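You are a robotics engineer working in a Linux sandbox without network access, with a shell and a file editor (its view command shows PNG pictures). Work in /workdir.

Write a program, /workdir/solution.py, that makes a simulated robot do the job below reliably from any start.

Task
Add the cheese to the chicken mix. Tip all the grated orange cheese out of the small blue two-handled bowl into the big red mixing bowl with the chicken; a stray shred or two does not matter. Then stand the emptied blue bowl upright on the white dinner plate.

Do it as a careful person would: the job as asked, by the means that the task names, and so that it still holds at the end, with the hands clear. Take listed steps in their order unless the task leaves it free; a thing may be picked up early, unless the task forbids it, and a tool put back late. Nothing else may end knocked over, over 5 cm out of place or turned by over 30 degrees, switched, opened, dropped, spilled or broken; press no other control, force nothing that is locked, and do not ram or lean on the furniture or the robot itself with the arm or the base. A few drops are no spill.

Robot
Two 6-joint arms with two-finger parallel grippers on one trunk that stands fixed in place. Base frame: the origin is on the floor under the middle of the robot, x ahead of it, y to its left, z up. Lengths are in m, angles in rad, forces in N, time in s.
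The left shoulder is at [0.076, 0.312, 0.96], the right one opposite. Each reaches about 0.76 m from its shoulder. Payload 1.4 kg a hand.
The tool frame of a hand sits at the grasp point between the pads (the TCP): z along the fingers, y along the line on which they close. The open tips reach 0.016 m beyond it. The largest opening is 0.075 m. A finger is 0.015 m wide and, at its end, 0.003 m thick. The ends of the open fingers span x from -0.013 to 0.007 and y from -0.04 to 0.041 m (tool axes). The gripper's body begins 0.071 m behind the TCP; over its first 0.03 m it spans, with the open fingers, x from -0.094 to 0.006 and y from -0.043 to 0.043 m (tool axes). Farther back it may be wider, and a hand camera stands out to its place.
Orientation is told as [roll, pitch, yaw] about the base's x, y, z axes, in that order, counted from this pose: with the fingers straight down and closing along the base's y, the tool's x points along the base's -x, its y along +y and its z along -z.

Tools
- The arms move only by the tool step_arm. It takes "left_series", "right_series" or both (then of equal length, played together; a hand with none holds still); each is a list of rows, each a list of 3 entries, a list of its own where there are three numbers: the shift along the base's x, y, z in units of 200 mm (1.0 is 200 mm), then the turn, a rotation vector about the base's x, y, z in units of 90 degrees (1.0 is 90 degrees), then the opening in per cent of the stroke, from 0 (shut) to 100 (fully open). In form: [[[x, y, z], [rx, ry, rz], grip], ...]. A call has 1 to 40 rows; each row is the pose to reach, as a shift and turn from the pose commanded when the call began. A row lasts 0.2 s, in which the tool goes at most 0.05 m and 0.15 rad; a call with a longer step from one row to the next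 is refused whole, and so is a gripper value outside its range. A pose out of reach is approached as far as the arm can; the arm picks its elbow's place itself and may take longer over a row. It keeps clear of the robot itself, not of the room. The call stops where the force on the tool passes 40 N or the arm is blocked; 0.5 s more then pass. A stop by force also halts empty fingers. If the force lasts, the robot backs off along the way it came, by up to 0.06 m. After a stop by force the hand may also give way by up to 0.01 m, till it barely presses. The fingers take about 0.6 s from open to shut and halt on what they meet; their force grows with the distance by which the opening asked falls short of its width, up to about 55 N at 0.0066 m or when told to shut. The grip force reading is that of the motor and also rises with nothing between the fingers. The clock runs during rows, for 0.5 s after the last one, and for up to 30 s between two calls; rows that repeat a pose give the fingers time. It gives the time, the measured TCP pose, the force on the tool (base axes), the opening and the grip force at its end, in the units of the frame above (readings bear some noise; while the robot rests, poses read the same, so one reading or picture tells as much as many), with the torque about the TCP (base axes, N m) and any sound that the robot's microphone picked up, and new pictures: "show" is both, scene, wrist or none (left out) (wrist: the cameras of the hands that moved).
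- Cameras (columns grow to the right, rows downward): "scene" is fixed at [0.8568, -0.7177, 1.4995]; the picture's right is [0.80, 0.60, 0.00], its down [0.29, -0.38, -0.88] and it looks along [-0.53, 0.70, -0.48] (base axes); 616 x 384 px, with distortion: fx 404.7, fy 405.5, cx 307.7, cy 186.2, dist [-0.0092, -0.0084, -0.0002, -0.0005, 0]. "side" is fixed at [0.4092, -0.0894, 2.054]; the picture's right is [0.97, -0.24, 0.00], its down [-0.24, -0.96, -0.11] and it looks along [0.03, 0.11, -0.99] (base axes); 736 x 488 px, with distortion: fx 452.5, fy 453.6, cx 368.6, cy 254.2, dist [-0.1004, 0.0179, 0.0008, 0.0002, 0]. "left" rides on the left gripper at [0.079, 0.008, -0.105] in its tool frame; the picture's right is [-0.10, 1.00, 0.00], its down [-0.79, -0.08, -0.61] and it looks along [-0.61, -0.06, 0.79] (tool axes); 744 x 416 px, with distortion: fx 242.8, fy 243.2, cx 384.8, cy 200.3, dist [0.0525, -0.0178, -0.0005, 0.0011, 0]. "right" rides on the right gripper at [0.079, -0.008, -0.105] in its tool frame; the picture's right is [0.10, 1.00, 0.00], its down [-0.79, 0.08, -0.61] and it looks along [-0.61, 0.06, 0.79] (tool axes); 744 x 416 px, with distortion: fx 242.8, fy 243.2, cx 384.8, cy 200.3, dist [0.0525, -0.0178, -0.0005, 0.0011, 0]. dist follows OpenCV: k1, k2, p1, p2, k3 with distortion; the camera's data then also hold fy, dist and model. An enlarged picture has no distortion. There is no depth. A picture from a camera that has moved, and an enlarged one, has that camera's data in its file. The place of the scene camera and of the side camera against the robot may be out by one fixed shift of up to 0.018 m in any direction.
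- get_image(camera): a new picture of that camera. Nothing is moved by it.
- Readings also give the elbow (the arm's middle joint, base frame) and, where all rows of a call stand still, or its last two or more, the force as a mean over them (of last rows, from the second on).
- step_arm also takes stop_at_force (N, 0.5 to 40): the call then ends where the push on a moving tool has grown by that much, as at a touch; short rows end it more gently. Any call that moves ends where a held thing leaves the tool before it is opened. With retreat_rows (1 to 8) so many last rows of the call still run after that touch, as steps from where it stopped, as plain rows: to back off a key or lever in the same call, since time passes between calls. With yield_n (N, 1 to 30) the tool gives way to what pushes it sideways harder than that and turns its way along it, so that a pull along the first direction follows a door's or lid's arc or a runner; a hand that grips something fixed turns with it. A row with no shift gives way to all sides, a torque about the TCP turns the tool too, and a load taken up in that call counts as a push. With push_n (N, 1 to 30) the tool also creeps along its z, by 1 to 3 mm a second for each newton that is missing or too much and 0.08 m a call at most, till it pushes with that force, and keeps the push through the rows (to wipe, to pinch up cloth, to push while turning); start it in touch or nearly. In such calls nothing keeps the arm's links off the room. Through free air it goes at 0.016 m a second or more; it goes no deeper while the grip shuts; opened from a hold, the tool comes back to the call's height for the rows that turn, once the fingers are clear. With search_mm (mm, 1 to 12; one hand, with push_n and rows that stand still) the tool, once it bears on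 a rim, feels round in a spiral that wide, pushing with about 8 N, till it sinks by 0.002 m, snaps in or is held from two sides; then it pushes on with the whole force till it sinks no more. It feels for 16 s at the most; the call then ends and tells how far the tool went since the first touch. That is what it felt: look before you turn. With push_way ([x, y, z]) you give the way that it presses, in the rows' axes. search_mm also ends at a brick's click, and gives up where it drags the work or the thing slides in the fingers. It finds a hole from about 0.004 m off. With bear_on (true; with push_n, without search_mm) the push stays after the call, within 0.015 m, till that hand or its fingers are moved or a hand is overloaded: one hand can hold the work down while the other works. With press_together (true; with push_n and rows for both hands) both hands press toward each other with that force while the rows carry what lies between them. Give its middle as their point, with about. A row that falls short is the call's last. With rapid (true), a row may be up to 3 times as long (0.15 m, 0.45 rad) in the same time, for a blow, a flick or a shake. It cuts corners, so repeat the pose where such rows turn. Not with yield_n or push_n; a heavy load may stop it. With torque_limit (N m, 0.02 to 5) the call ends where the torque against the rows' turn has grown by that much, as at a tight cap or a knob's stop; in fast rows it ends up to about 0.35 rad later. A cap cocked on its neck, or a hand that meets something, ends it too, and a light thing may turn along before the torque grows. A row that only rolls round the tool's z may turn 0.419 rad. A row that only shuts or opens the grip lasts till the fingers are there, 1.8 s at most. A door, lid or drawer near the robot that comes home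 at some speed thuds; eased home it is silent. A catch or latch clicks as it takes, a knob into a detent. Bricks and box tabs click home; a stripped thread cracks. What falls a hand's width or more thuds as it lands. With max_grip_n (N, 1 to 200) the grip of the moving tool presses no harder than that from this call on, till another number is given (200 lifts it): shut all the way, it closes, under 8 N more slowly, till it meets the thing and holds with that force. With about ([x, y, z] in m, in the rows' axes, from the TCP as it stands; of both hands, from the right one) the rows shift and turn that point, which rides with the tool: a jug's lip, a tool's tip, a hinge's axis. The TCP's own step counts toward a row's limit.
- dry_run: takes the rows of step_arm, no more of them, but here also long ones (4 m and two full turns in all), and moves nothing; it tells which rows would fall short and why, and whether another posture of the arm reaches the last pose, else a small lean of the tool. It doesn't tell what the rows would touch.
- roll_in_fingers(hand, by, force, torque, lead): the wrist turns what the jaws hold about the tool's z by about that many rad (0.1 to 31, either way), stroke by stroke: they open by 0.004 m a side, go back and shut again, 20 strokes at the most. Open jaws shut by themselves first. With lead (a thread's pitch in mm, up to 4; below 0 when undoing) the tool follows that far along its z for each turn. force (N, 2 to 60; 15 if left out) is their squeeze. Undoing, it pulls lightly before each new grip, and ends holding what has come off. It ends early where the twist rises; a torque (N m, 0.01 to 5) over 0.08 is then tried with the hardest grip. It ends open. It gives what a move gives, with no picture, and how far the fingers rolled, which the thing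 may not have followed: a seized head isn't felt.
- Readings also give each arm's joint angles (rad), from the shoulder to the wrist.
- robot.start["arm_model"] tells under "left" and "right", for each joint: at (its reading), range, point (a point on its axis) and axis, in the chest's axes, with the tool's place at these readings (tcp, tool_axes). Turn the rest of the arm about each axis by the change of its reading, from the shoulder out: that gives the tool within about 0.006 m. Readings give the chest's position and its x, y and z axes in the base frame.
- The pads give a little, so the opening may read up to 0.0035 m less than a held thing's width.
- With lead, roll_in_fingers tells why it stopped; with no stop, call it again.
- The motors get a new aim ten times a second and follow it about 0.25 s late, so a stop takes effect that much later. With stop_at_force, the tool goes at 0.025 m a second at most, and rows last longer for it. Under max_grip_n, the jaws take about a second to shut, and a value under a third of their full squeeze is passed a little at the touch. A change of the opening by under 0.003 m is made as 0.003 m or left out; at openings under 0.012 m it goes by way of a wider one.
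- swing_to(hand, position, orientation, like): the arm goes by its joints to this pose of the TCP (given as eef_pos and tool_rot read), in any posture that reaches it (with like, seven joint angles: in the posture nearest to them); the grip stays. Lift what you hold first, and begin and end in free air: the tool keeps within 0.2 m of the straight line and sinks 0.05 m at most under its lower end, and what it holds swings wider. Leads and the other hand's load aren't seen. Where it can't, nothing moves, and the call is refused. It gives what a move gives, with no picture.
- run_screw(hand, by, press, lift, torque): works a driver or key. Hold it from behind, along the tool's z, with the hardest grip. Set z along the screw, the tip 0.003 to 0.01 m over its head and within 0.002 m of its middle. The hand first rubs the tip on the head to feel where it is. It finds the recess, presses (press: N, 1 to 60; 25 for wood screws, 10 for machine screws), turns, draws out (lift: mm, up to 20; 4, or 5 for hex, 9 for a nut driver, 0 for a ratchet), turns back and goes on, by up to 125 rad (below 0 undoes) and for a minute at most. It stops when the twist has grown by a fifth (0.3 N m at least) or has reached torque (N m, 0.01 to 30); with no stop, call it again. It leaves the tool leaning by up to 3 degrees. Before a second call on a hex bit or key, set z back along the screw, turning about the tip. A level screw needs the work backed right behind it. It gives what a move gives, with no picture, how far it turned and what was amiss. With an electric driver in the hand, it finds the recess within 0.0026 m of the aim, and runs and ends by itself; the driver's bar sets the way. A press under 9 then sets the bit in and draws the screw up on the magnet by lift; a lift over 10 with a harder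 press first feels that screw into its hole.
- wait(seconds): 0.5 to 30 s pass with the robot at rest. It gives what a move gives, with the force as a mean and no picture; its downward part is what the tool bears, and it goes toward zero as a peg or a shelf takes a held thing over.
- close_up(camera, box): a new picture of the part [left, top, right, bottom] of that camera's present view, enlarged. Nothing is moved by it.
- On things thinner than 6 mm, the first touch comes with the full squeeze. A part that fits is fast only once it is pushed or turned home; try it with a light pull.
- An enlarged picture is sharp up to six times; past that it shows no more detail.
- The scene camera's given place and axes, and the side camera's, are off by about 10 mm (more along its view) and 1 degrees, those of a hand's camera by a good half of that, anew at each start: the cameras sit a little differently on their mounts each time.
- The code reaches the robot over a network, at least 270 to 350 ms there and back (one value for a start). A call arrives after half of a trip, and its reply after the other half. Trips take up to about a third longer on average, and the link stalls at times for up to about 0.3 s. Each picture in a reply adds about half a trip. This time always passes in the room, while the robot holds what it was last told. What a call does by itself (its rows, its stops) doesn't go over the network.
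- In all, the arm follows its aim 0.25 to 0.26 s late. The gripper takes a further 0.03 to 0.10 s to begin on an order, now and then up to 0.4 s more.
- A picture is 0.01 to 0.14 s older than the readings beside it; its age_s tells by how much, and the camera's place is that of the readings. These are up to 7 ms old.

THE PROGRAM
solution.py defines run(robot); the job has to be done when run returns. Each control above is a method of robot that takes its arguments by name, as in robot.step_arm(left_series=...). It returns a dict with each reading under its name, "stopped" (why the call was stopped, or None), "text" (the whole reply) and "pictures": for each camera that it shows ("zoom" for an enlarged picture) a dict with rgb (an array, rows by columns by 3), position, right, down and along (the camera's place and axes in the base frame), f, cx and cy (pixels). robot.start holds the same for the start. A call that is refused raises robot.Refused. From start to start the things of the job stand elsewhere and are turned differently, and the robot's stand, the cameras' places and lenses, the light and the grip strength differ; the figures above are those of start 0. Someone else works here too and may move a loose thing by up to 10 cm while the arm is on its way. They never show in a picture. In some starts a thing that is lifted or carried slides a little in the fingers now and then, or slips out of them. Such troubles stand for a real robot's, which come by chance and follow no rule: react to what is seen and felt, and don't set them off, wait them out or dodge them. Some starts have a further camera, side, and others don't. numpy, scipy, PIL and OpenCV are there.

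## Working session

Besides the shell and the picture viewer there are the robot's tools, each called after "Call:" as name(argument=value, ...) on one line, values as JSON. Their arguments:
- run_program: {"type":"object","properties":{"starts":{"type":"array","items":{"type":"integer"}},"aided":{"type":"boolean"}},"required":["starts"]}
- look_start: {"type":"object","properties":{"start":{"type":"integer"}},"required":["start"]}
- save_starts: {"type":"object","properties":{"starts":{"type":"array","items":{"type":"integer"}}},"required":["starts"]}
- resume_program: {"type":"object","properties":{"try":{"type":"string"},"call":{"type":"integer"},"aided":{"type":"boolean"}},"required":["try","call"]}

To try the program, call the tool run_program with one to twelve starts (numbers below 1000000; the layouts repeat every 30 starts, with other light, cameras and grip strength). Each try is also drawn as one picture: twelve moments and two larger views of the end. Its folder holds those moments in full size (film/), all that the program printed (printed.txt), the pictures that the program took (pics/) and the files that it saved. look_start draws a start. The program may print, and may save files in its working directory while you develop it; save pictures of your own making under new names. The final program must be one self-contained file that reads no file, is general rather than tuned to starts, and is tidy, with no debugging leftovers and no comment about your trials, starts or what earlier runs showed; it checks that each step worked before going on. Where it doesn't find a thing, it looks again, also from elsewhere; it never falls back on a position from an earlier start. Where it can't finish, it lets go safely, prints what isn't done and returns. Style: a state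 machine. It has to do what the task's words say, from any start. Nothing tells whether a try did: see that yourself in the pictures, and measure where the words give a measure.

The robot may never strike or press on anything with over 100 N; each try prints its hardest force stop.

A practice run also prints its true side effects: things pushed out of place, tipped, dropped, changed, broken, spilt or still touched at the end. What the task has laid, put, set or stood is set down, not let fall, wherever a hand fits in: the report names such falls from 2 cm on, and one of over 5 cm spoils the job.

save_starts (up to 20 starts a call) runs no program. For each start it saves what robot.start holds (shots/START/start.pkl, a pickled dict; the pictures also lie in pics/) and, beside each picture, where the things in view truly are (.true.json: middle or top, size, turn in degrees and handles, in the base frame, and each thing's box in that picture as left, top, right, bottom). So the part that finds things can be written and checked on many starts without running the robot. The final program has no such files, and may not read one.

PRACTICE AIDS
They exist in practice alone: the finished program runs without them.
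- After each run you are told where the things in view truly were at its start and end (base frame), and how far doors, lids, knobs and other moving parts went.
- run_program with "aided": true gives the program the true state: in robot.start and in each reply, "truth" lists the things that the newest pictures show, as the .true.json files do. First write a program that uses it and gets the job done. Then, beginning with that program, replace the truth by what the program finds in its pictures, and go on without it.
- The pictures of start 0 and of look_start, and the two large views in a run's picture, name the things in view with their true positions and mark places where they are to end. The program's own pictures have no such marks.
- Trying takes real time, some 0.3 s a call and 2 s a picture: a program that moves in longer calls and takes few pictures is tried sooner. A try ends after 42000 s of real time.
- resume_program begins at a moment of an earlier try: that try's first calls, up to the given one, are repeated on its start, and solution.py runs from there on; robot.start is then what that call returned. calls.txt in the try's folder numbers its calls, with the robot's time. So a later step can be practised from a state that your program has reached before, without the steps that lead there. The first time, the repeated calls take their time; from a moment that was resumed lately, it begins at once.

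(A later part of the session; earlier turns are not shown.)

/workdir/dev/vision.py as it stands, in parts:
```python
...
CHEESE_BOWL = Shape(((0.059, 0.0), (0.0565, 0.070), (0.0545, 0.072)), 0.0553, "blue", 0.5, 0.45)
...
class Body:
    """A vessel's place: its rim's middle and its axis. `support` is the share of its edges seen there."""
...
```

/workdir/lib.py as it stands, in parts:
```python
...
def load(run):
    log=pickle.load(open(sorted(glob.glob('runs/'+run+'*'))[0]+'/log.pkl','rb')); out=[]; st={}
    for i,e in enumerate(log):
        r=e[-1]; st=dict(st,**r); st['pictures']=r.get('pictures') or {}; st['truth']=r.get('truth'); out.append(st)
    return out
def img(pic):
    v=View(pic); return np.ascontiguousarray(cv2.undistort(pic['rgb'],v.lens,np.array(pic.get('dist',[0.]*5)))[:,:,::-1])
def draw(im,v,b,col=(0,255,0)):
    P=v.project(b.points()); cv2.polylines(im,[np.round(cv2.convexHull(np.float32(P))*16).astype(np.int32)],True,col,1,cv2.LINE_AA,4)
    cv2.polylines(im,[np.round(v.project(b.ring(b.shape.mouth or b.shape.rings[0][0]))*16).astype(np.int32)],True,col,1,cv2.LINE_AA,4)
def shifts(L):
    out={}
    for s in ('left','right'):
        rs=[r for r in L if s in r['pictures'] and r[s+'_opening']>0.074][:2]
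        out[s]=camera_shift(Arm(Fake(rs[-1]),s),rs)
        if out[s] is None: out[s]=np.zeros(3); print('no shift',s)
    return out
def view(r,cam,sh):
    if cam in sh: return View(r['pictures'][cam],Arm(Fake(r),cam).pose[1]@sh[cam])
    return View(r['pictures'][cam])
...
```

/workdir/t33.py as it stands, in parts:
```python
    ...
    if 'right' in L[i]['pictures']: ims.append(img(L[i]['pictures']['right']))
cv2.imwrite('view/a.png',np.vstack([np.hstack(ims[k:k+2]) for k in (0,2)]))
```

```bash
cd /workdir && sed -n 1,330p dev/task.py
```

```text
# ---------------------------------------------------------------- the bowl in a hand

WALL_RADIUS = 0.0565
PINCH_DEPTH, LEAST_DEPTH = 0.03, 0.014
LEAN, RESTING_LEAN, TAKING_LEAN, LEAST_LEAN = rad([45, 38, 48, 22])
RIGHT_WALL, LEFT_WALL = 1, -1
FULL_WEIGHT, EMPTY_WEIGHT = 6.3, 4.2
RIM_OVER_PLATE = 0.056
CLEAR_Z, CARRY_Z = 1.115, 1.15
SLANT = 0.6
STRETCHED = 0.6  # the elbow's angle at the end of the arm's useful reach
HAND_CORNERS = np.array([[x, y, z] for x in (-0.094, 0.1) for y in (-0.05, 0.05) for z in (-0.071, -0.14)]
                        + [[-0.044, y, z] for y in (-0.05, 0.05) for z in (-0.18, -0.25)])


@dataclass
class Hold:
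    """The bowl against a hand that has its wall: the rim's middle and the bowl's
    frame (ahead, left, axis), both in tool axes."""
    centre: np.ndarray
    frame: np.ndarray

    @property
    def depth(self):
        return self.centre @ self.frame[:, 2]

    @property
    def lean(self):
        return np.arctan2(-self.frame[0, 2], -self.frame[2, 2])

    @property
    def fit(self):
        """Whether it will do for pouring and for handing over: deep, leant, and on the right wall."""
        return self.depth > LEAST_DEPTH and self.lean > LEAST_LEAN and self.centre[1] > 0

    def pose(self, centre, frame):
        """The tool pose that gives the bowl this place."""
        axes = frame @ self.frame.T
        return centre - axes @ self.centre, axes

    def bowl(self, position, axes):
        return Body(CHEESE_BOWL, position + axes @ self.centre, axes @ self.frame[:, 2])


def pinch(lean, depth, wall=RIGHT_WALL, back=0.0):
    """The hold with the TCP this far under the rim. Over the rim it lies on a slant
    behind its place on the wall, and by `back` farther."""
    frame = tool_axes(0, lean).T
    return Hold(frame @ [back + SLANT * max(-depth, 0) - 0.008, wall * WALL_RADIUS, depth], frame)


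def frame_of(axis, heading):
    return upright_on(axis) @ rot(UP * heading)


def apart(a, b):
    return np.linalg.norm((a.centre - b.centre)[:2])


def azimuth_of(arm, point):
    return bearing(point - arm.base)


def take_hold(arm, hold):
    arm.held, arm.load_at = hold, hold.centre - 0.04 * hold.frame[:, 2]


def carry(arm, *places, **options):
    """Move the held bowl through these places, each a rim's middle and a frame."""
    arm.move(*(arm.held.pose(*place) for place in places), **{"step": 0.02, "turn": 0.06, **options})


def inspect_hold(arm):
    """See that the bowl is still in the fingers, and where it sits now. Gives the view past it."""
    view = arm.look()
    if not arm.holding:
        raise Upset("the bowl is no longer in the fingers")
    (position, axes), hold = arm.pose, arm.held
    guess = Body(CHEESE_BOWL, hold.centre @ hold.frame, UP)
    seen = near(view.within(position, axes @ hold.frame), guess, np.array([0.01, 0.002, 0.01, 0.12, 0.025]))
    if seen is not None and seen.support > 0.4:
        take_hold(arm, Hold(hold.frame @ seen.centre, hold.frame @ upright_on(seen.axis)))
    view.hide(arm.held.bowl(position, axes).points())
    arm.hide_fingers(view)
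    return view


def ease(arm, poses, mixing):
    """How well these poses suit the joints and how clear of the mixing bowl the first one is; -inf if they won't do."""
    slack = min(arm.slack(arm.solve(*pose)) for pose in poses)
    corners = poses[0][0] + HAND_CORNERS @ poses[0][1].T - mixing.centre
    room = np.maximum(np.hypot(*corners[:, :2].T) - MIXING_BOWL.rings[1][0], corners[:, 2]).min()
    return 0.6 * np.log(min(slack, 0.3) + 0.01) + 15 * min(room, 0.06) if slack > 0 and room > 0.01 else -np.inf


def easiest_grip(arm, bowl, mixing, handles):
    """The heading, lean and wall for taking a bowl with its handles along this azimuth.
    The left wall serves only to turn a bowl that stands awkwardly."""
    choices = []
    walls = (RIGHT_WALL, LEFT_WALL) if arm.side == "right" else (RIGHT_WALL,)
    for turn, lean, wall in product(rad(np.arange(-60, 61, 5)), rad([38, 45, 52, 57]), walls):
        heading = azimuth_of(arm, bowl.centre) + turn
        gap = abs(wrap(heading - np.pi / 2 - handles, np.pi))
        if gap > rad(40):
            poses = [pinch(lean, depth, wall).pose(bowl.centre, frame_of(bowl.axis, heading)) for depth in (PINCH_DEPTH, -0.045)]
            costs = 0.3 * abs(turn) + 12 * (lean - LEAN) ** 2 + 0.7 * (wall == LEFT_WALL)
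            choices.append((ease(arm, poses, mixing) + 2 * min(gap, rad(60)) - costs, heading, lean, wall))
    merit, *grip = max(choices)
    if merit == -np.inf:
        raise Upset("the blue bowl is out of reach")
    return grip


def looking_pose(arm, bowl, heading, wall):
    """A pose from which the hand sees the bowl from nearby, as steep and as near this heading as suits the joints."""
    azimuth = azimuth_of(arm, bowl.centre)
    poses = [pinch(lean, -0.08, wall, 0.07).pose(bowl.centre, frame_of(UP, azimuth + share * (heading - azimuth)))
             for share, lean in product((1.0, 0.7), rad([35, 42, 50]))]
    return max(poses, key=lambda pose: min(arm.slack(arm.solve(*pose)), 0.15))


def stand_at(arm, centre, axis, mixing):
    """The held bowl's place for standing here or, where the arm does not reach that, a little short and leaning back."""
    azimuth, turns = azimuth_of(arm, centre), rad(np.arange(-40, 41, 5))
    for strain in np.linspace(0, 1, 6):
        short = centre - 0.035 * strain * level(azimuth)
        frames = [frame_of(axis, azimuth + turn) @ rot([0, -rad(10) * strain, 0]) for turn in turns]
        merits = np.array([ease(arm, [arm.held.pose(short + 0.015 * UP, frame)], mixing) for frame in frames])
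        if merits.max() > -np.inf:
            break
    return short, frames[np.argmax(np.maximum(merits, -9) - 0.7 * np.abs(turns))]


def above(arm, centre, frame, height):
    """The held bowl's place at this height over the given one. Where the arm does not reach that, it lies on a slant."""
    for back in np.linspace(0, SLANT * max(height - 0.015, 0), 10):
        place = centre + height * UP - back * level(azimuth_of(arm, centre)), frame
        if arm.solve(*arm.held.pose(*place))[2] > STRETCHED:
            break
    return place


def held_place(arm):
    position, axes = arm.place(arm.goal)
    return position + axes @ arm.held.centre, axes @ arm.held.frame


def steepened(arm, frame, share=1.0):
    """The bowl's frame, nodded forward so that the fingers are steep: the wrist gives less that way."""
    return frame @ rot([0, share * max(arm.held.lean - RESTING_LEAN, 0), 0])


def rise(arm, **options):
    """Lift the held bowl over the other things."""
    centre, frame = held_place(arm)
    if centre[2] < CLEAR_Z - 0.03:
        carry(arm, (centre + 0.03 * UP, frame), above(arm, centre, steepened(arm, frame), CLEAR_Z - centre[2]),
              step=0.006, **options)


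def sight_bowl(arm, guess, shift, tilt):
    """The bowl as this hand's camera sees it now, which must be about where it was."""
    seen = near(arm.look(), guess, doubts(shift, tilt))
    if seen is None or seen.support < 0.35 or np.linalg.norm(seen.centre - guess.centre) > 3 * shift:
        raise Upset("the bowl is not where it was")
    return seen


def grasp(arm, bowl, heading, lean, wall=RIGHT_WALL):
    """Close in on the bowl's wall from above, looking at each stage, and pinch it."""
    def go(depth, **options):
        pose = pinch(lean, depth, wall).pose(bowl.centre, frame)
        if np.linalg.norm(arm.place(arm.solve(*pose))[0] - pose[0]) > 0.01:
            raise Upset("the bowl's wall is out of reach")
        arm.move(pose, **options)

    frame = frame_of(bowl.axis, heading)
    arm.grip = 50
    go(-0.045, step=0.02)
    for stage in (-0.04, -0.003):
        for _ in range(3):
            go(stage, step=0.008, keep_trim=True)
            arm.settle()
            before, bowl = bowl, sight_bowl(arm, bowl, 0.012, 0.04)
            if abs((bowl.centre - before.centre) @ frame[:, 1]) < 0.005:
                break
            if stage > -0.02:
                go(-0.03, step=0.008, keep_trim=True)
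        else:
            raise Upset("the fingers do not come to lie about the wall")
    arm.set_grip(20)
    go(PINCH_DEPTH, step=0.005, keep_trim=True)
    arm.settle(0.005)
    with suppress(Upset):
        arm.set_grip(0)
    take_hold(arm, pinch(lean, PINCH_DEPTH, wall))
    inspect_hold(arm)
    if arm.opening > 0.016 or arm.held.depth < PINCH_DEPTH / 2:
        arm.held = None
        raise Upset("the fingers have not got the wall well")


def let_go(arm):
    """Open the fingers part way and draw them back along their length."""
    arm.held = None
    arm.set_grip(45)
    position, axes = arm.pose
    arm.move((position - 0.075 * axes[:, 2], axes), step=0.008, load=0.0)


def set_down(arm, centre, frame):
    """Lower the held bowl to this place till the support bears it, and let go."""
    carry(arm, above(arm, centre, frame, 0.025), step=0.012)
    arm.settle(0.003)
    for under in (0.004, 0.014, 0.024, 0.034):
        carry(arm, (centre - under * UP, frame), step=0.004, keep_trim=True)
        arm.stay(5, load=0.0)
        if arm.felt_load() < 1.5:
            return let_go(arm)
    raise Upset("nothing bears the bowl")


# ---------------------------------------------------------------- pouring

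# Tilt; how far the lip lies behind the bowl's left side; the hand's heading against
# the arm's azimuth (all in degrees); the lip's height over the mixing bowl's rim.
POUR = np.array([[0, 55, -25, 0.13], [35, 55, -20, 0.12], [50, 55, -12, 0.108], [65, 50, 0, 0.09],
                 [80, 35, 15, 0.075], [95, 15, 45, 0.068], [110, 0, 72, 0.066], [120, -5, 85, 0.067],
                 [130, -10, 92, 0.069], [140, -15, 100, 0.073]])
RIGHTING = (122, 108, 96, 84, 70, 53, 38, 23, 10)
THROW, SHAKE = 0.045, 0.035
MOST_SHORTFALL = 0.1


def tilted(heading, behind, tilt):
    """The frame of a bowl tilted toward its left side or so much behind it, and the way to its lip."""
    lip = level(rad(90 + behind))
    frame = rot(UP * heading) @ rot(np.cross(UP, lip) * rad(tilt))
    return frame, frame @ lip


def pour_posture(arm, mixing, tilt):
    """The posture that pours at this tilt as near the mixing bowl's middle as the arm
    reaches, and by how much it falls short."""
    behind, heading, height = (np.interp(tilt, POUR[:, 0], column) for column in POUR.T[1:])
    azimuth = azimuth_of(arm, mixing.centre)
    frame, lip = tilted(azimuth + rad(heading), behind, tilt)
    centre = mixing.centre - THROW * frame[:, 2] * [1, 1, 0] + height * UP - WALL_RADIUS * lip
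    frame = steepened(arm, frame, max(1 - tilt / 55, 0))
    for short in np.arange(0, 0.4, 0.005):
        posture = arm.solve(*arm.held.pose(centre - short * level(azimuth), frame))
        if posture[2] > STRETCHED:
            break
    return posture, short


def righting(arm, mixing, tilt):
    """Postures that turn the bowl back from this tilt."""
    return [pour_posture(arm, mixing, min(each, tilt))[0] for each in RIGHTING]


def tip_out(arm, mixing, pouring_rows):
    """Tilt the bowl about its lip as far as the wrist goes, shake it along its axis and right
    it again. It is one call, because the wrist gives too far to be let rest on the way."""
    steepest = max((tilt for tilt in range(110, 139, 2) if arm.slack(pour_posture(arm, mixing, tilt)[0]) > 0), default=110)
    tilts = np.interp(np.arange(1, 6 + pouring_rows), (0, 1, 5, 5 + pouring_rows), (0, 7, 55, steepest))
    path = [pour_posture(arm, mixing, tilt)[0] for tilt in tilts]
    position, axes = arm.place(path[-1])
    way = SHAKE * unit(axes @ arm.held.frame[:, 2] * [1, 1, 0])
    path += [arm.solve(position + (-1) ** row * way, axes) for row in range(MOST_ROWS - len(path) - len(RIGHTING))]
    path += righting(arm, mixing, steepest)
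    loads = np.interp(tilts, (90, 120), (arm.load, EMPTY_WEIGHT))
    arm.follow(path, load=np.append(loads, [EMPTY_WEIGHT] * (len(path) - len(loads))), rapid=True)


def cheese_in(watcher, bowl):
    """How much cheese the watcher's camera sees in the bowl's mouth, in square metres; None if unclear."""
    view = watcher.look()
    seen = near(view, bowl, doubts(0.025, 0.08))
    if seen is None:
        return None
    pixels = view.project(seen.points())
    box = np.clip(np.concatenate([pixels.min(axis=0) - 30, pixels.max(axis=0) + 30]), 0, view.valid.shape[::-1] * 2)
    view = View(watcher.robot.close_up(camera=watcher.side, box=[int(edge) for edge in box])["pictures"]["zoom"],
                watcher.pose[1] @ watcher.camera_shift)
    seen = near(view, seen, doubts(0.01, 0.08))
    if seen is None or seen.support < 0.3:
        return None
    pixel = np.linalg.norm(seen.centre - view.position) / view.lens[0, 0]
    return ((view.warmth > 0.3) & view.hull(seen.ring(0.053))).sum() * pixel**2


# ---------------------------------------------------------------- the job

LOOKOUTS = ((0.0, 0.035), (rad(-30), 0.07), (rad(25), 0.0))  # heading toward the robot's middle; how far raised
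LOOKOUT_REACH = 0.23
PLATE_LOOKS = ((rad(15), 0.14), (rad(25), 0.2), (rad(40), 0.4), (rad(5), 0.4))  # how far aside and how far short
MOST_SKEW = rad(10)
SHOWING = np.array([0.47, -0.06, 1.15]), tilted(rad(30), 20, 76)[0]
WATCHING = [(np.array([0.29, y, 1.235]), tool_axes(rad(heading), rad(53))) for y, heading in ((0.086, -40), (0.14, -48))]
MEETING = np.array([0.27, 0.0, 1.12])
MEETING_AXIS = rot([0, rad(-25), 0]) @ UP
SHRED = 1.2e-4  # how large one looks in the glossy bowl, in square metres
LET_STAY = (0, 0.25 * SHRED, 1.25 * SHRED, np.inf)  # after so many tips
OFF_PLATE, OFF_UPRIGHT = 0.045, rad(8)
MOST_VISITS, MOST_PLACINGS = 10, 3


def lookout(arm, heading=0.0, raised=LOOKOUTS[0][1], reach=LOOKOUT_REACH):
    """A pose that is clear of all things and from which the hand's camera overlooks the
    counter. The higher or the farther out it is, the more the wrist can lean."""
    lean = np.interp(reach, (0.3, 0.42), rad([29, 40])) + raised / 0.3
    return arm.base + reach * level(heading) + (0.16 + raised) * UP, tool_axes(heading, lean)


def short_of(arm, body, aside, short):
    """The lookout that lies so far aside and so far short of this thing."""
    reach = np.linalg.norm((body.centre - arm.base)[:2]) - short
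    return azimuth_of(arm, body.centre) + aside, 0.0, np.clip(reach, LOOKOUT_REACH, 0.42)


def to_lookout(arm, *where, **options):
    pose = lookout(arm, *where)
    if np.linalg.norm(arm.place(arm.goal)[0] - pose[0]) > 0.001:
        arm.move(pose, **options)


def stands_on(bowl, plate, view):
```

```bash
cd /workdir && sed -n 330,642p dev/task.py; cat dev/harness.py
```

```text
def stands_on(bowl, plate, view):
    """Whether the bowl is upright and near the plate's middle."""
    half = CHEESE_BOWL.height / 2
    ray = bowl.centre - half * bowl.axis - view.position
    target = plate.centre + (RIM_OVER_PLATE - half) * plate.axis - view.position
    offset = np.linalg.norm(ray * (target @ plate.axis) / (ray @ plate.axis) - target)
    return offset < OFF_PLATE and bowl.axis @ plate.axis > np.cos(OFF_UPRIGHT)


class Job:
    """The state machine. Each state is a method that returns the next state's name."""

    def __init__(self, robot):
        self.robot = robot
        self.right, self.left = self.arms = Arm(robot, "right"), Arm(robot, "left")
        self.bowl = self.mixing = self.plate = self.handles = None
        self.mark = None  # the mixing bowl as the left hand last saw it
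        self.skew = 0.0  # by how much the left hand's view has to be turned to agree with the right one's
        self.stand = None  # where the bowl is to be put down
        self.finds = self.tips = self.inspected_tips = self.plate_looks = self.placings = 0
        self.left_over, self.placed = np.inf, False

    def run(self):
        state, visits = "prepare", Counter()
        while state != "end":
            visits[state] += 1
            if state != "carry_on" and visits[state] > MOST_VISITS:
                state = "give_up"
            try:
                state = getattr(self, state)()
            except (Upset, self.robot.Refused) as trouble:
                print(f"{state}: {trouble}")
                state = "end" if state == "give_up" else "recover"
        if self.left_over > 2 * SHRED:
            print("Not done: the blue bowl was not seen empty.")
        if not self.placed:
            print("Not done: the blue bowl was not seen standing on the plate.")

    # -- helpers

    @property
    def poured(self):
        return self.left_over <= LET_STAY[self.inspected_tips]

    def holder(self):
        return next((arm for arm in self.arms if arm.holding), None)

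    def locate(self, shape, *arms, first=0):
        """Find a thing on the counter with these hands' cameras, from one lookout after
        another, and else with the fixed ones. Gives its place, the thing as seen, and the view."""
        for arm in arms:
            found = []
            for heading, raised in np.roll(LOOKOUTS, -first, axis=0):
                to_lookout(arm, heading * arm.sign, raised)
                view = arm.look()
                seen = sighting(view, shape, arm.pose[0])
                if seen is not None:
                    found.append((seen.levelled(arm.pose[0]), seen, view))
                    if seen.support > 0.65:
                        break
            if found:
                return max(found, key=lambda each: each[1].support)
            to_lookout(arm)
        for camera in sorted({"scene", "side"} & set(self.robot.start["pictures"])):
            view = View(self.robot.get_image(camera=camera)["pictures"][camera])
            seen = sighting(view, shape, view.position, reach=np.inf)
            if seen is not None:
                return Body(shape, np.append(seen.centre[:2], COUNTER_Z + shape.height), UP), seen, view
        raise Upset(f"no {shape.colour} dish is to be seen")

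    def sight_mixing_bowl(self, arm, *where):
        """The mixing bowl's place as this hand sees it from a lookout, or None."""
        to_lookout(arm, *where)
        seen = sighting(arm.look(), MIXING_BOWL, arm.pose[0])
        return seen and seen.levelled(arm.pose[0])

    def mixing_bowl_moved(self):
        """Tell whether the mixing bowl has moved, and follow it. Only the change is taken
        from the left hand, since the two hands' errors differ."""
        seen = self.sight_mixing_bowl(self.left)
        if seen is None or apart(seen, self.mark) < 0.02:
            return False
        self.mixing = Body(MIXING_BOWL, self.mixing.centre + (seen.centre - self.mark.centre) * [1, 1, 0], UP)
        self.mark = seen
        return True

    def aim_at(self, plate):
        """Make this plate's middle the place for the bowl in the left hand."""
        self.plate = plate
        self.stand = stand_at(self.left, plate.centre + RIM_OVER_PLATE * plate.axis, plate.axis, self.mixing)

    def hover(self, arm):
        """Bring the bowl over its stand from above, and give the view from there."""
        carry(arm, above(arm, *self.stand, 0.15), above(arm, *self.stand, 0.06))
        return inspect_hold(arm)

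    # -- states

    def prepare(self):
        """Raise both hands over the counter's edge and find how their cameras sit."""
        for arm in self.arms:
            _, y, z = arm.pose[0]
            arm.move(([0.24, y, max(z, 1.0) - 0.01], tool_axes(0, rad(10))),
                     ([0.26, arm.base[1], 1.06], tool_axes(0, rad(30))), lookout(arm))
            arm.look()
            shift = camera_shift(arm, [self.robot.start, arm.reply])
            arm.camera_shift = np.zeros(3) if shift is None else shift
        return "survey"

    def survey(self):
        """Find the plate and the mixing bowl, and look at that from nearby with the hand that is to pour."""
        self.plate = self.locate(PLATE, self.left)[0]
        far = self.locate(MIXING_BOWL, *self.arms)[0]
        to_lookout(self.left)
        self.mixing = self.sight_mixing_bowl(self.right, *short_of(self.right, far, 0.0, 0.22)) or far
        self.mark = self.sight_mixing_bowl(self.left) or self.mixing
        right, left = (bearing(body.centre - self.left.pose[0]) for body in (self.mixing, self.mark))
        self.skew = np.clip(right - left, -MOST_SKEW, MOST_SKEW)
        return "find"

    def find(self):
        """Find the blue bowl, and how its handles lie."""
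        if self.mark is None:
            return "survey"
        arms = self.arms[::-1] if self.placings else self.arms
        self.bowl, seen, view = self.locate(CHEESE_BOWL, *arms, first=self.finds)
        self.finds += 1
        self.handles = handle_votes(view, seen)
        return "pick"

    def pick(self):
        """Look at the blue bowl from nearby, take it by its wall and lift it."""
        arm = self.left if self.poured and self.bowl.centre[1] > 0 else self.right
        looked_along = None
        for _ in range(4):
            heading, lean, wall = easiest_grip(arm, self.bowl, self.mixing, HANDLE_AZIMUTHS[self.handles.argmax()])
            if looked_along is not None and abs(heading - looked_along) < rad(20):
                break
            arm.move(looking_pose(arm, self.bowl, heading, wall))
            view = arm.look()
            seen = sighting(view, CHEESE_BOWL, arm.pose[0])
            if seen is None:
                return "find"
            before, self.bowl = self.bowl, seen.levelled(arm.pose[0])
            moved = apart(before, self.bowl) > 0.04
            self.handles = handle_votes(view, seen) + (0 if moved else self.handles)
            looked_along = None if moved else heading
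        grasp(arm, self.bowl, heading, lean, wall)
        self.bowl = arm.held.bowl(*arm.pose)
        rise(arm, load=EMPTY_WEIGHT if self.tips else FULL_WEIGHT)
        arm.load = (arm.load + arm.felt_load()) / 2
        return "carry_on"

    def carry_on(self):
        """Check the hold and choose what is next for the bowl."""
        if self.right.holding and self.left.holding:
            return "withdraw"
        arm = self.holder()
        if arm is None:
            raise Upset("no hand has the bowl")
        inspect_hold(arm)
        if arm is self.left:
            return "seek_plate"
        if not arm.held.fit:
            return "set_back"
        if self.inspected_tips < self.tips:
            return "inspect"
        return "hand_over" if self.poured else "pour"

    def set_back(self):
        """Stand the bowl down, turned so that it is easy to grip anew."""
        arm = self.holder()
        if arm is self.right:
            self.stand = stand_at(arm, self.bowl.centre, self.bowl.axis, self.mixing)
        self.hover(arm)
        set_down(arm, *self.stand)
        to_lookout(arm)
        return "find"

    def pour(self):
        """Bring the bowl up to the mixing bowl, tip it out there and shake it."""
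        arm = self.right
        self.mixing_bowl_moved()
        centre, frame = held_place(arm)
        raised = arm.held.pose(*above(arm, centre, frame, max(CARRY_Z - centre[2], 0)))
        arm.move(raised, arm.place(pour_posture(arm, self.mixing, 0)[0]), step=0.02, turn=0.06)
        inspect_hold(arm)
        if not arm.held.fit or self.mixing_bowl_moved():
            return "carry_on"
        if pour_posture(arm, self.mixing, 70)[1] > MOST_SHORTFALL:
            raise Upset("the mixing bowl is out of reach")
        try:
            tip_out(arm, self.mixing, 8 if self.tips else 12)
        except Upset:
            if arm.holding:
                tilt = np.degrees(np.arccos(arm.held.bowl(*arm.pose).axis[2]))
                arm.follow(righting(arm, self.mixing, tilt), rapid=True)
            raise
        self.tips += 1
        return "carry_on"

    def inspect(self):
        """Show the bowl's inside to the left hand's camera."""
        carry(self.right, SHOWING, turn=0.08)
        for pose in WATCHING:
            self.left.move(pose)
            seen = cheese_in(self.left, self.right.held.bowl(*self.right.pose))
            if seen is not None:
                self.left_over = seen
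                break
        self.inspected_tips = self.tips
        to_lookout(self.left)
        return "carry_on"

    def hand_over(self):
        """Hold the emptied bowl out, and take its opposite wall with the left hand."""
        giver, taker, heading = self.right, self.left, np.pi / 2
        to_lookout(taker)
        frame = frame_of(MEETING_AXIS, heading)
        carry(giver, (np.append(MEETING[:2] + [0.06, 0], CARRY_Z), frame_of(MEETING_AXIS, rad(60))), (MEETING, frame))
        inspect_hold(giver)
        carry(giver, (MEETING, frame))
        giver.settle(0.004)
        bowl = giver.held.bowl(*giver.pose)
        taker.grip = 50
        taker.move(pinch(TAKING_LEAN, -0.08, back=0.025).pose(bowl.centre, frame_of(bowl.axis, -heading)))
        grasp(taker, sight_bowl(taker, bowl, 0.02, 0.06), -heading, TAKING_LEAN)
        return "withdraw"

    def withdraw(self):
        """Pass the weight to the left hand and draw the right one away."""
        self.aim_at(self.plate)
        for share in (0.5, 1.0):
            self.left.stay(3, load=share * EMPTY_WEIGHT)
            self.right.stay(3, load=(1 - share) * EMPTY_WEIGHT)
        let_go(self.right)
        to_lookout(self.right)
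        return "carry_on"

    def seek_plate(self):
        """Carry the bowl to where the left hand sees the plate past it."""
        arm = self.left
        for where in PLATE_LOOKS:
            to_lookout(arm, *short_of(arm, self.plate, *where), step=0.02, turn=0.06)
            seen = sighting(inspect_hold(arm), PLATE, arm.pose[0])
            if seen is not None:
                plate = seen.levelled(arm.pose[0], self.skew)
                break
        else:
            plate = self.locate(PLATE)[0]
        self.plate_looks = self.plate_looks + 1 if apart(plate, self.plate) < 0.02 else 1
        self.aim_at(plate)
        return "place"

    def place(self):
        """See that the plate is under the bowl, or that two looks have found it at the
        same place, and stand the bowl in its middle."""
        arm = self.left
        view = self.hover(arm)
        guesses = [self.plate.moved(np.array([0, 0, z, 0, 0])) for z in (0, -0.015, 0.015)]
        seen = max((guess.snapped(view, doubts(0.012, 0.03), (24, 10, 4, 3)) for guess in guesses),
                   key=lambda plate: plate.support)
        if seen.support > 0.75 and apart(seen, self.plate) < 0.03:
            self.aim_at(seen)
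        elif self.plate_looks < 2:
            return "seek_plate"
        set_down(arm, *self.stand)
        self.plate_looks, self.placings = 0, self.placings + 1
        return "check"

    def check(self):
        """See that the bowl stands upright in the plate's middle."""
        arm = self.left
        for heading, raised in LOOKOUTS:
            to_lookout(arm, heading * arm.sign, raised)
            view = arm.look()
            bowl = sighting(view, CHEESE_BOWL, arm.pose[0])
            if bowl is None:
                continue
            view.hide(bowl.points())
            under = Body(PLATE, bowl.centre - RIM_OVER_PLATE * bowl.axis, bowl.axis)
            plate = sighting(view, PLATE, arm.pose[0]) or under.snapped(view, doubts(0.02, 0.04))
            if plate.support > 0.75:
                self.placed = stands_on(bowl, plate, view)
                break
        return "end" if self.placed or self.placings >= MOST_PLACINGS else "find"

    def recover(self):
        """After an upset: draw empty hands back to their lookouts, lift a held bowl clear, and go on."""
        for arm in reversed(self.arms):
            if arm.holding:
                continue
            arm.held, arm.load = None, 0.0
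            if np.linalg.norm(arm.pose[0] - lookout(arm)[0]) > 0.1:
                with suppress(Upset):
                    let_go(arm)
            to_lookout(arm)
        if self.holder() is None:
            return "find"
        rise(self.holder())
        return "carry_on"

    def give_up(self):
        """Stand the bowl down if a hand has it, and draw back."""
        if self.right.holding and self.left.holding:
            self.withdraw()
        if self.holder() is not None:
            self.set_back()
        return "end"


def run(robot):
    Job(robot).run()


# ---- development harness
import pickle, sys, traceback
np.set_printoptions(precision=4,suppress=True,linewidth=190)
import builtins
_lines=[]
def print(*a,**k):
    t=' '.join(str(x) for x in a); _lines.append(t)
    if not t.startswith(('  ','==')) or t.startswith(('   !!','   **')): builtins.print(t[:160])
class Spy:
    def __init__(s,robot):
        s.r=robot; s.start=robot.start; s.Refused=robot.Refused; s.log=[('start',None,robot.start)]; s.last=robot.start; s.truth={}; s.upd(robot.start); s.n=0; s.notes=[]
    def upd(s,r):
        for t in r.get('truth') or []:
            o=s.truth.get(t['name'])
            if o and t['name']!='cheese bowl' and 'centre' in t and np.linalg.norm(np.array(o['centre'])-t['centre'])>0.008: print('   ** moved',s.n,t['name'],mm(o['centre']),mm(t['centre']))
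            s.truth[t['name']]=t
    def __getattr__(s,name):
        def f(**kw):
            r=getattr(s.r,name)(**kw); s.n+=1; s.log.append((name,kw,r)); s.upd(r)
            if 'time_s' in r: s.last=r
            far=[v for k,v in r.items() if 'reach' in k or 'sound' in k or 'hear' in k]
            if r.get('stopped') or far: print('   !!',s.n,name,r.get('stopped'),far)
            return r
        return f
    def save(s): open('detail.txt','w').write('\n'.join(_lines)+'\n'); pickle.dump(s.log,open('log.pkl','wb')); pickle.dump(s.notes,open('notes.pkl','wb'))
S=None
NAMES={'blue':'cheese bowl','red':'mixing bowl','white':'dinner plate'}
def mm(v): return np.round(np.asarray(v)*1000).astype(int)
def err(b):
    if b is None: return 'None'
    t=S.truth.get(NAMES[b.shape.colour])
    return '%s at %s ax %s sup %.2f'%(b.shape.colour,mm(b.centre),np.round(np.degrees(b.axis[:2])),b.support)+(' err %s'%mm(b.centre-b.shape.height/2*b.axis-np.array(t['centre'])) if t else '')
def spy(owner,name,show):
    g=globals() if owner is None else None
    f=g[name] if g else getattr(owner,name)
    def w(*a,**k):
        r=f(*a,**k); print('  ',S.n,name,show(r,*a,**k)); return r
    if g: g[name]=w
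    else: setattr(owner,name,w)
def hold_text(r,arm):
    h=arm.held; p,R=arm.pose; t=S.truth.get('cheese bowl')
    n=h.frame[:,2]; o='%s c %s depth %.0f lean %.0f side %.0f open %.1f W %.1f/%.1f'%(arm.side[0],mm(h.centre@h.frame),1000*h.depth,np.degrees(np.arctan2(-n[0],-n[2])),np.degrees(n[1]),1000*arm.opening,arm.felt_load(),arm.load)
    if t: o+=' err %s tilt %s'%(mm(p+R@(h.centre-0.036*n)-np.array(t['centre'])),t['tilt'])
    return o
spy(None,'sight_bowl',lambda r,arm,*a:arm.side[0]+' '+err(r)+' miss %s'%mm(arm.pose[0]-arm.place(arm.goal)[0]))
spy(None,'sighting',lambda r,*a,**k:err(r))
spy(None,'inspect_hold',hold_text)
spy(None,'cheese_in',lambda r,*a:r)
spy(None,'camera_shift',lambda r,*a:None if r is None else mm(r))
spy(None,'righting',lambda r,arm,m,t:'%d short %s'%(t,[float(round(pour_posture(arm,m,t)[1],3)) for t in (50,70,90)]))
spy(None,'easiest_grip',lambda r,arm,c,m,h:(np.degrees(r[:2]).round(),r[2],'az %.0f'%np.degrees(azimuth_of(arm,c.centre)),None if h is None else 'handles %.0f'%np.degrees(h),(S.truth.get('cheese bowl',{}).get('yaw',0)+90)%180))
spy(Job,'locate',lambda r,*a,**k:err(r[0]))
spy(Job,'sight_mixing_bowl',lambda r,j,a,*w:a.side[0]+' '+err(r))
spy(None,'stands_on',lambda r,b,p,v:(r,err(b),err(p)))
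spy(Job,'mixing_bowl_moved',lambda r,j:(r,err(j.mixing)))
spy(Job,'aim_at',lambda r,j,p:err(p)+' skew %.1f'%np.degrees(j.skew)+' stand %s %s'%(mm(j.stand[0]),np.round(j.stand[1][:,0],2)))
spy(Arm,'stay',lambda r,a,*b,**k:'%s W %.1f/%.1f z %.3f'%(a.side[0],a.felt_load(),a.load,a.pose[0][2])) if 0 else None
_let=let_go
def let_go(arm):
    print('  ',S.n,'let_go',arm.side[0],'W %.1f'%arm.felt_load(),'miss',mm(arm.pose[0]-arm.place(arm.goal)[0])); _let(arm)
for _n in 'prepare survey find pick carry_on set_back pour inspect hand_over withdraw seek_plate place check recover give_up'.split():
    def _w(f,n):
        def w(self):
            print('==',S.n,n,'t %.0f'%S.last['time_s']); S.notes.append((S.n,n)); return f(self)
        return w
    setattr(Job,_n,_w(getattr(Job,_n),_n))
def run(robot):
    global S
    S=Spy(robot)
    try:
        Job(S).run()
        cam='side' if 'side' in robot.start['pictures'] else 'scene'
        v=View(S.get_image(camera=cam)['pictures'][cam]); t=S.truth.get('mixing bowl')
        if t:
            m=v.hull(Body(MIXING_BOWL,np.append(t['centre'][:2],1.022),UP).ring(0.14)); f=lambda k:(lambda r:v.position+r*(0.99-v.position[2])/r[2])(v.ray(np.argwhere(k).mean(axis=0)[::-1]))
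            b=near(v,Body(MIXING_BOWL,np.append(t['centre'][:2],1.022),UP),doubts(0.015,0.01))
            o=m&(v.tint['orange']>0.15)&(v.tint['red']<0.22)
            print('   pile',cam,o.sum(),mm(f(o)-b.centre)[:2])
    except Exception: traceback.print_exc(file=sys.stdout)
    finally: S.save()
    print('states',' '.join(n for _,n in S.notes if n!='carry_on'))
```

```bash
cd /workdir && cat lib.py && ls runs | tail -12 && cat runs/026_start53/detail.txt | sed -n 1,140p | cut -c1-200
```

```text
exec(open('/workdir/dev/core.py').read()); exec(open('/workdir/dev/vision.py').read())
import pickle,glob,time,json
from mont import mont
np.set_printoptions(precision=4,suppress=True,linewidth=170)
class Fake:
    def __init__(s,r): s.start=r
def load(run):
    log=pickle.load(open(sorted(glob.glob('runs/'+run+'*'))[0]+'/log.pkl','rb')); out=[]; st={}
    for i,e in enumerate(log):
        r=e[-1]; st=dict(st,**r); st['pictures']=r.get('pictures') or {}; st['truth']=r.get('truth'); out.append(st)
    return out
def img(pic):
    v=View(pic); return np.ascontiguousarray(cv2.undistort(pic['rgb'],v.lens,np.array(pic.get('dist',[0.]*5)))[:,:,::-1])
def draw(im,v,b,col=(0,255,0)):
    P=v.project(b.points()); cv2.polylines(im,[np.round(cv2.convexHull(np.float32(P))*16).astype(np.int32)],True,col,1,cv2.LINE_AA,4)
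    cv2.polylines(im,[np.round(v.project(b.ring(b.shape.mouth or b.shape.rings[0][0]))*16).astype(np.int32)],True,col,1,cv2.LINE_AA,4)
def shifts(L):
    out={}
    for s in ('left','right'):
        rs=[r for r in L if s in r['pictures'] and r[s+'_opening']>0.074][:2]
        out[s]=camera_shift(Arm(Fake(rs[-1]),s),rs)
        if out[s] is None: out[s]=np.zeros(3); print('no shift',s)
    return out
def view(r,cam,sh):
    if cam in sh: return View(r['pictures'][cam],Arm(Fake(r),cam).pose[1]@sh[cam])
    return View(r['pictures'][cam])
def shot(i):
    s=pickle.load(open(f'/workdir/shots/{i}/start.pkl','rb')); th={}
    for f in glob.glob(f'/workdir/shots/{i}/pics/*.true.json'):
        for t in json.load(open(f))['things']: th[t['name']]=t
    return s,th
024_start48
025_start15
025_start33
025_start7
026_start35
026_start41
026_start45
026_start49
026_start50
026_start51
026_start52
026_start53
== 0 prepare t 0
   2 camera_shift [4 1 2]
   4 camera_shift [-6  0  4]
== 4 survey t 10
   5 sighting white at [500 333 953] ax [-2.  1.] sup 0.93 err [ 14 -17  19]
   5 locate white at [491 336 945] ax [-2.  1.] sup 0.93 err [  5 -14  10]
   6 sighting red at [ 571   20 1023] ax [-1.  2.] sup 0.90 err [ 2 -2  1]
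   6 locate red at [ 569   22 1025] ax [-1.  2.] sup 0.90 err [0 0 3]
   8 sighting red at [ 570   28 1031] ax [-1.  0.] sup 0.85 err [2 8 9]
   8 sight_mixing_bowl r red at [ 568   28 1026] ax [-1.  0.] sup 0.85 err [-1  7  4]
   9 sighting red at [ 563   -1 1048] ax [-2. -0.] sup 0.83 err [ -6 -21  26]
   9 sight_mixing_bowl l red at [ 558    1 1033] ax [-2. -0.] sup 0.83 err [-10 -19  11]
== 9 find t 19
   11 sighting blue at [ 545 -217  976] ax [-2.  2.] sup 0.87 err [24  2 -6]
   11 locate blue at [ 541 -213  973] ax [-2.  2.] sup 0.87 err [20  6 -9]
== 11 pick t 23
   11 easiest_grip (array([15., 45.]), 1, 'az 10', 'handles 45', 10.0)
   13 sighting blue at [ 532 -216  980] ax [-2.  1.] sup 0.83 err [11  3 -2]
   13 easiest_grip (array([15., 45.]), 1, 'az 10', 'handles 45', 10.0)
   17 sight_bowl r blue at [ 524 -217  984] ax [-2.  2.] sup 0.79 err [3 2 2] miss [ 1 -1  0]
   22 sight_bowl r blue at [ 524 -214  984] ax [-1.  2.] sup 0.77 err [3 4 2] miss [ 0  0 -2]
   27 inspect_hold r c [-3 54 30] depth 30 lean 46 side 1 open 8.4 W -0.9/0.0 err [4 2 3] tilt 1
== 28 carry_on t 57
   29 inspect_hold r c [-3 54 30] depth 30 lean 46 side 1 open 8.4 W 4.8/5.7 err [3 6 4] tilt 6
== 29 pour t 58
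   30 sighting red at [ 563   -2 1048] ax [-1.  0.] sup 0.81 err [ -6 -22  26]
   30 sight_mixing_bowl l red at [ 559    0 1033] ax [-1.  0.] sup 0.81 err [-10 -20  11]
   30 mixing_bowl_moved (False, 'red at [ 568   28 1026] ax [-1.  0.] sup 0.85 err [-1  7  4]')
   32 inspect_hold r c [-3 54 29] depth 29 lean 46 side 1 open 8.4 W 4.1/5.7 err [2 7 5] tilt 8
   33 sighting red at [ 563   -2 1048] ax [-2.  0.] sup 0.83 err [ -6 -22  26]
   33 sight_mixing_bowl l red at [ 559    0 1033] ax [-2.  0.] sup 0.83 err [-10 -20  11]
   33 mixing_bowl_moved (False, 'red at [ 568   28 1026] ax [-1.  0.] sup 0.85 err [-1  7  4]')
   33 righting 138 short [0.0, 0.0, 0.0]
== 34 carry_on t 75
   35 inspect_hold r c [-5 53 31] depth 31 lean 44 side 1 open 8.0 W 4.4/4.2 err [1 4 8] tilt 5
== 35 inspect t 76
   39 cheese_in 0.0
== 40 carry_on t 90
   41 inspect_hold r c [-3 53 30] depth 30 lean 44 side 1 open 8.0 W 4.5/4.2 err [-4  6 10] tilt 75
== 41 hand_over t 90
   43 inspect_hold r c [-4 55 30] depth 30 lean 44 side 1 open 8.0 W 3.8/4.2 err [-3  9  6] tilt 23
   46 sight_bowl l blue at [ 265  -36 1135] ax [-23.   6.] sup 0.70 err [ -9 -29  20] miss [ 1  2 -3]
   50 sight_bowl l blue at [ 269  -34 1131] ax [-22.   7.] sup 0.58 err [ -6 -27  16] miss [ 1  0 -2]
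   53 sight_bowl l blue at [ 271  -41 1133] ax [-23.   6.] sup 0.52 err [ -4 -34  18] miss [ 0  0 -2]
   60 inspect_hold l c [-5 55  7] depth 7 lean 44 side -0 open 9.8 W -2.6/0.0 err [ -5 -18  17] tilt 25
hand_over: the fingers have not got the wall well
== 60 recover t 129
   60 let_go l W -2.6 miss [ 6 -1  7]
== 63 carry_on t 140
   64 inspect_hold r c [-4 54 30] depth 30 lean 40 side 2 open 7.7 W 3.4/4.2 err [-1  7  8] tilt 24
== 64 hand_over t 141
   66 inspect_hold r c [-4 54 30] depth 30 lean 40 side 2 open 7.7 W 3.8/4.2 err [-3  9  6] tilt 23
   69 sight_bowl l blue at [ 265  -34 1135] ax [-23.   7.] sup 0.71 err [-10 -28  20] miss [-1  2 -3]
   73 sight_bowl l blue at [ 268  -39 1131] ax [-22.   9.] sup 0.58 err [ -6 -36  15] miss [-1  1  0]
   78 sight_bowl l blue at [ 272  -43 1128] ax [-25.   9.] sup 0.52 err [ -5 -33  16] miss [ 1 -2  3]
   85 inspect_hold l c [13 54 -6] depth -6 lean 53 side -1 open 8.4 W -6.6/0.0 err [ -5 -38  18] tilt 26
hand_over: the fingers have not got the wall well
== 85 recover t 180
   85 let_go l W -6.6 miss [ 5 -5 13]
== 88 carry_on t 191
   89 inspect_hold r c [ 0 56 28] depth 28 lean 34 side 2 open 6.6 W 4.2/4.2 err [-1  8  6] tilt 22
== 89 hand_over t 192
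   91 inspect_hold r c [ 0 56 28] depth 28 lean 34 side 2 open 6.6 W 3.3/4.2 err [-3 10  5] tilt 23
   94 sight_bowl l blue at [ 264  -35 1137] ax [-23.   5.] sup 0.71 err [ -9 -30  19] miss [ 1  3 -3]
   98 sight_bowl l blue at [ 266  -25 1136] ax [-23.   5.] sup 0.65 err [ -8 -20  18] miss [ 0 -1 -1]
   101 sight_bowl l blue at [ 268  -23 1136] ax [-23.   5.] sup 0.60 err [ -5 -17  18] miss [ 0  0 -1]
   105 inspect_hold l c [-6 53 31] depth 31 lean 48 side 1 open 10.1 W -0.2/0.0 err [ -6 -14  20] tilt 22
== 105 withdraw t 225
   105 aim_at white at [491 336 945] ax [-2.  1.] sup 0.93 err [  5 -14  10] skew 3.7 stand [ 489  337 1001] [1.   0.09 0.04]
   109 let_go r W 0.5 miss [ 2 -5  0]
== 112 carry_on t 242
   113 inspect_hold l c [-6 53 31] depth 31 lean 48 side 2 open 10.1 W 3.6/4.2 err [ -5 -14  21] tilt 22
== 113 seek_plate t 243
   115 inspect_hold l c [-6 55 30] depth 30 lean 49 side 2 open 10.1 W 3.3/4.2 err [6 9 4] tilt 21
   115 sighting white at [495 347 953] ax [-3. -1.] sup 0.90 err [ 8 -2 18]
   115 aim_at white at [489 356 946] ax [-3. -1.] sup 0.90 err [ 3  6 11] skew 3.7 stand [ 487  355 1002] [0.99 0.13 0.05]
== 115 place t 253
   117 inspect_hold l c [-7 53 31] depth 31 lean 46 side 1 open 10.1 W 4.5/4.2 err [ 7  2 14] tilt 3
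   117 aim_at white at [496 350 945] ax [-4. -1.] sup 0.80 err [ 9  0 11] skew 3.7 stand [ 492  349 1001] [0.99 0.11 0.07]
   121 let_go l W -0.9 miss [ 2 -1  3]
== 123 check t 272
   125 sighting blue at [514 330 998] ax [-2.  2.] sup 0.79 err [ 25 -17  10]
   125 sighting white at [500 334 953] ax [-2.  1.] sup 0.93 err [ 14 -17  18]
   125 stands_on (np.True_, 'blue at [514 330 998] ax [-2.  2.] sup 0.79 err [ 25 -17  10]', 'white at [500 334 953] ax [-2.  1.] sup 0.93 err [ 14 -17  18]')
   pile side 3034 [-21 -20]
```

```bash
cd /workdir && cat mont.py && cat > t38.py <<'E'
exec(open('lib.py').read())
L=load('026_start53'); sh=shifts(L)
ims=[]
est={46:([265,-36,1135],[-23,6]),50:([269,-34,1131],[-22,7]),53:([271,-41,1133],[-23,6]),60:None,73:([268,-39,1131],[-22,9]),78:([272,-43,1128],[-25,9]),98:([266,-25,1136],[-23,5]),101:([268,-23,1136],[-23,5])}
for n,e in est.items():
    r=L[n]; v=view(r,'left',sh); im=img(r['pictures']['left'])
    if e:
        ax=np.radians(e[1]); ax=np.array([ax[0],ax[1],np.sqrt(1-ax@ax)])
        draw(im,v,Body(CHEESE_BOWL,np.array(e[0])/1000,ax))
    cv2.putText(im,str(n),(10,30),0,1,(0,0,255),2); ims.append(im)
cv2.imwrite('view/a.png',np.vstack([np.hstack(ims[i:i+2]) for i in range(0,8,2)]))
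E
python t38.py
```

```text
import pickle,cv2,numpy as np,sys
def mont(ims,cols,w,h):
    rows=(len(ims)+cols-1)//cols
    M=np.zeros((rows*h,cols*w,3),np.uint8)
    for i,im in enumerate(ims):
        M[i//cols*h:(i//cols+1)*h,i%cols*w:(i%cols+1)*w]=cv2.resize(im,(w,h),interpolation=cv2.INTER_AREA)
    return M
if __name__=='__main__':
  for cam in ['scene','side']:
    for k in range(2):
        ims=[]
        for i in range(k*15,k*15+15):
            s=pickle.load(open(f'shots/{i}/start.pkl','rb'))
            if cam in s['pictures']:
                im=s['pictures'][cam]['rgb'][:,:,::-1].copy()
                cv2.putText(im,str(i),(10,40),0,1.3,(0,255,255),3)
                ims.append(im)
        cv2.imwrite(f'view/{cam}{k}.png',mont(ims,4,500,312))
```

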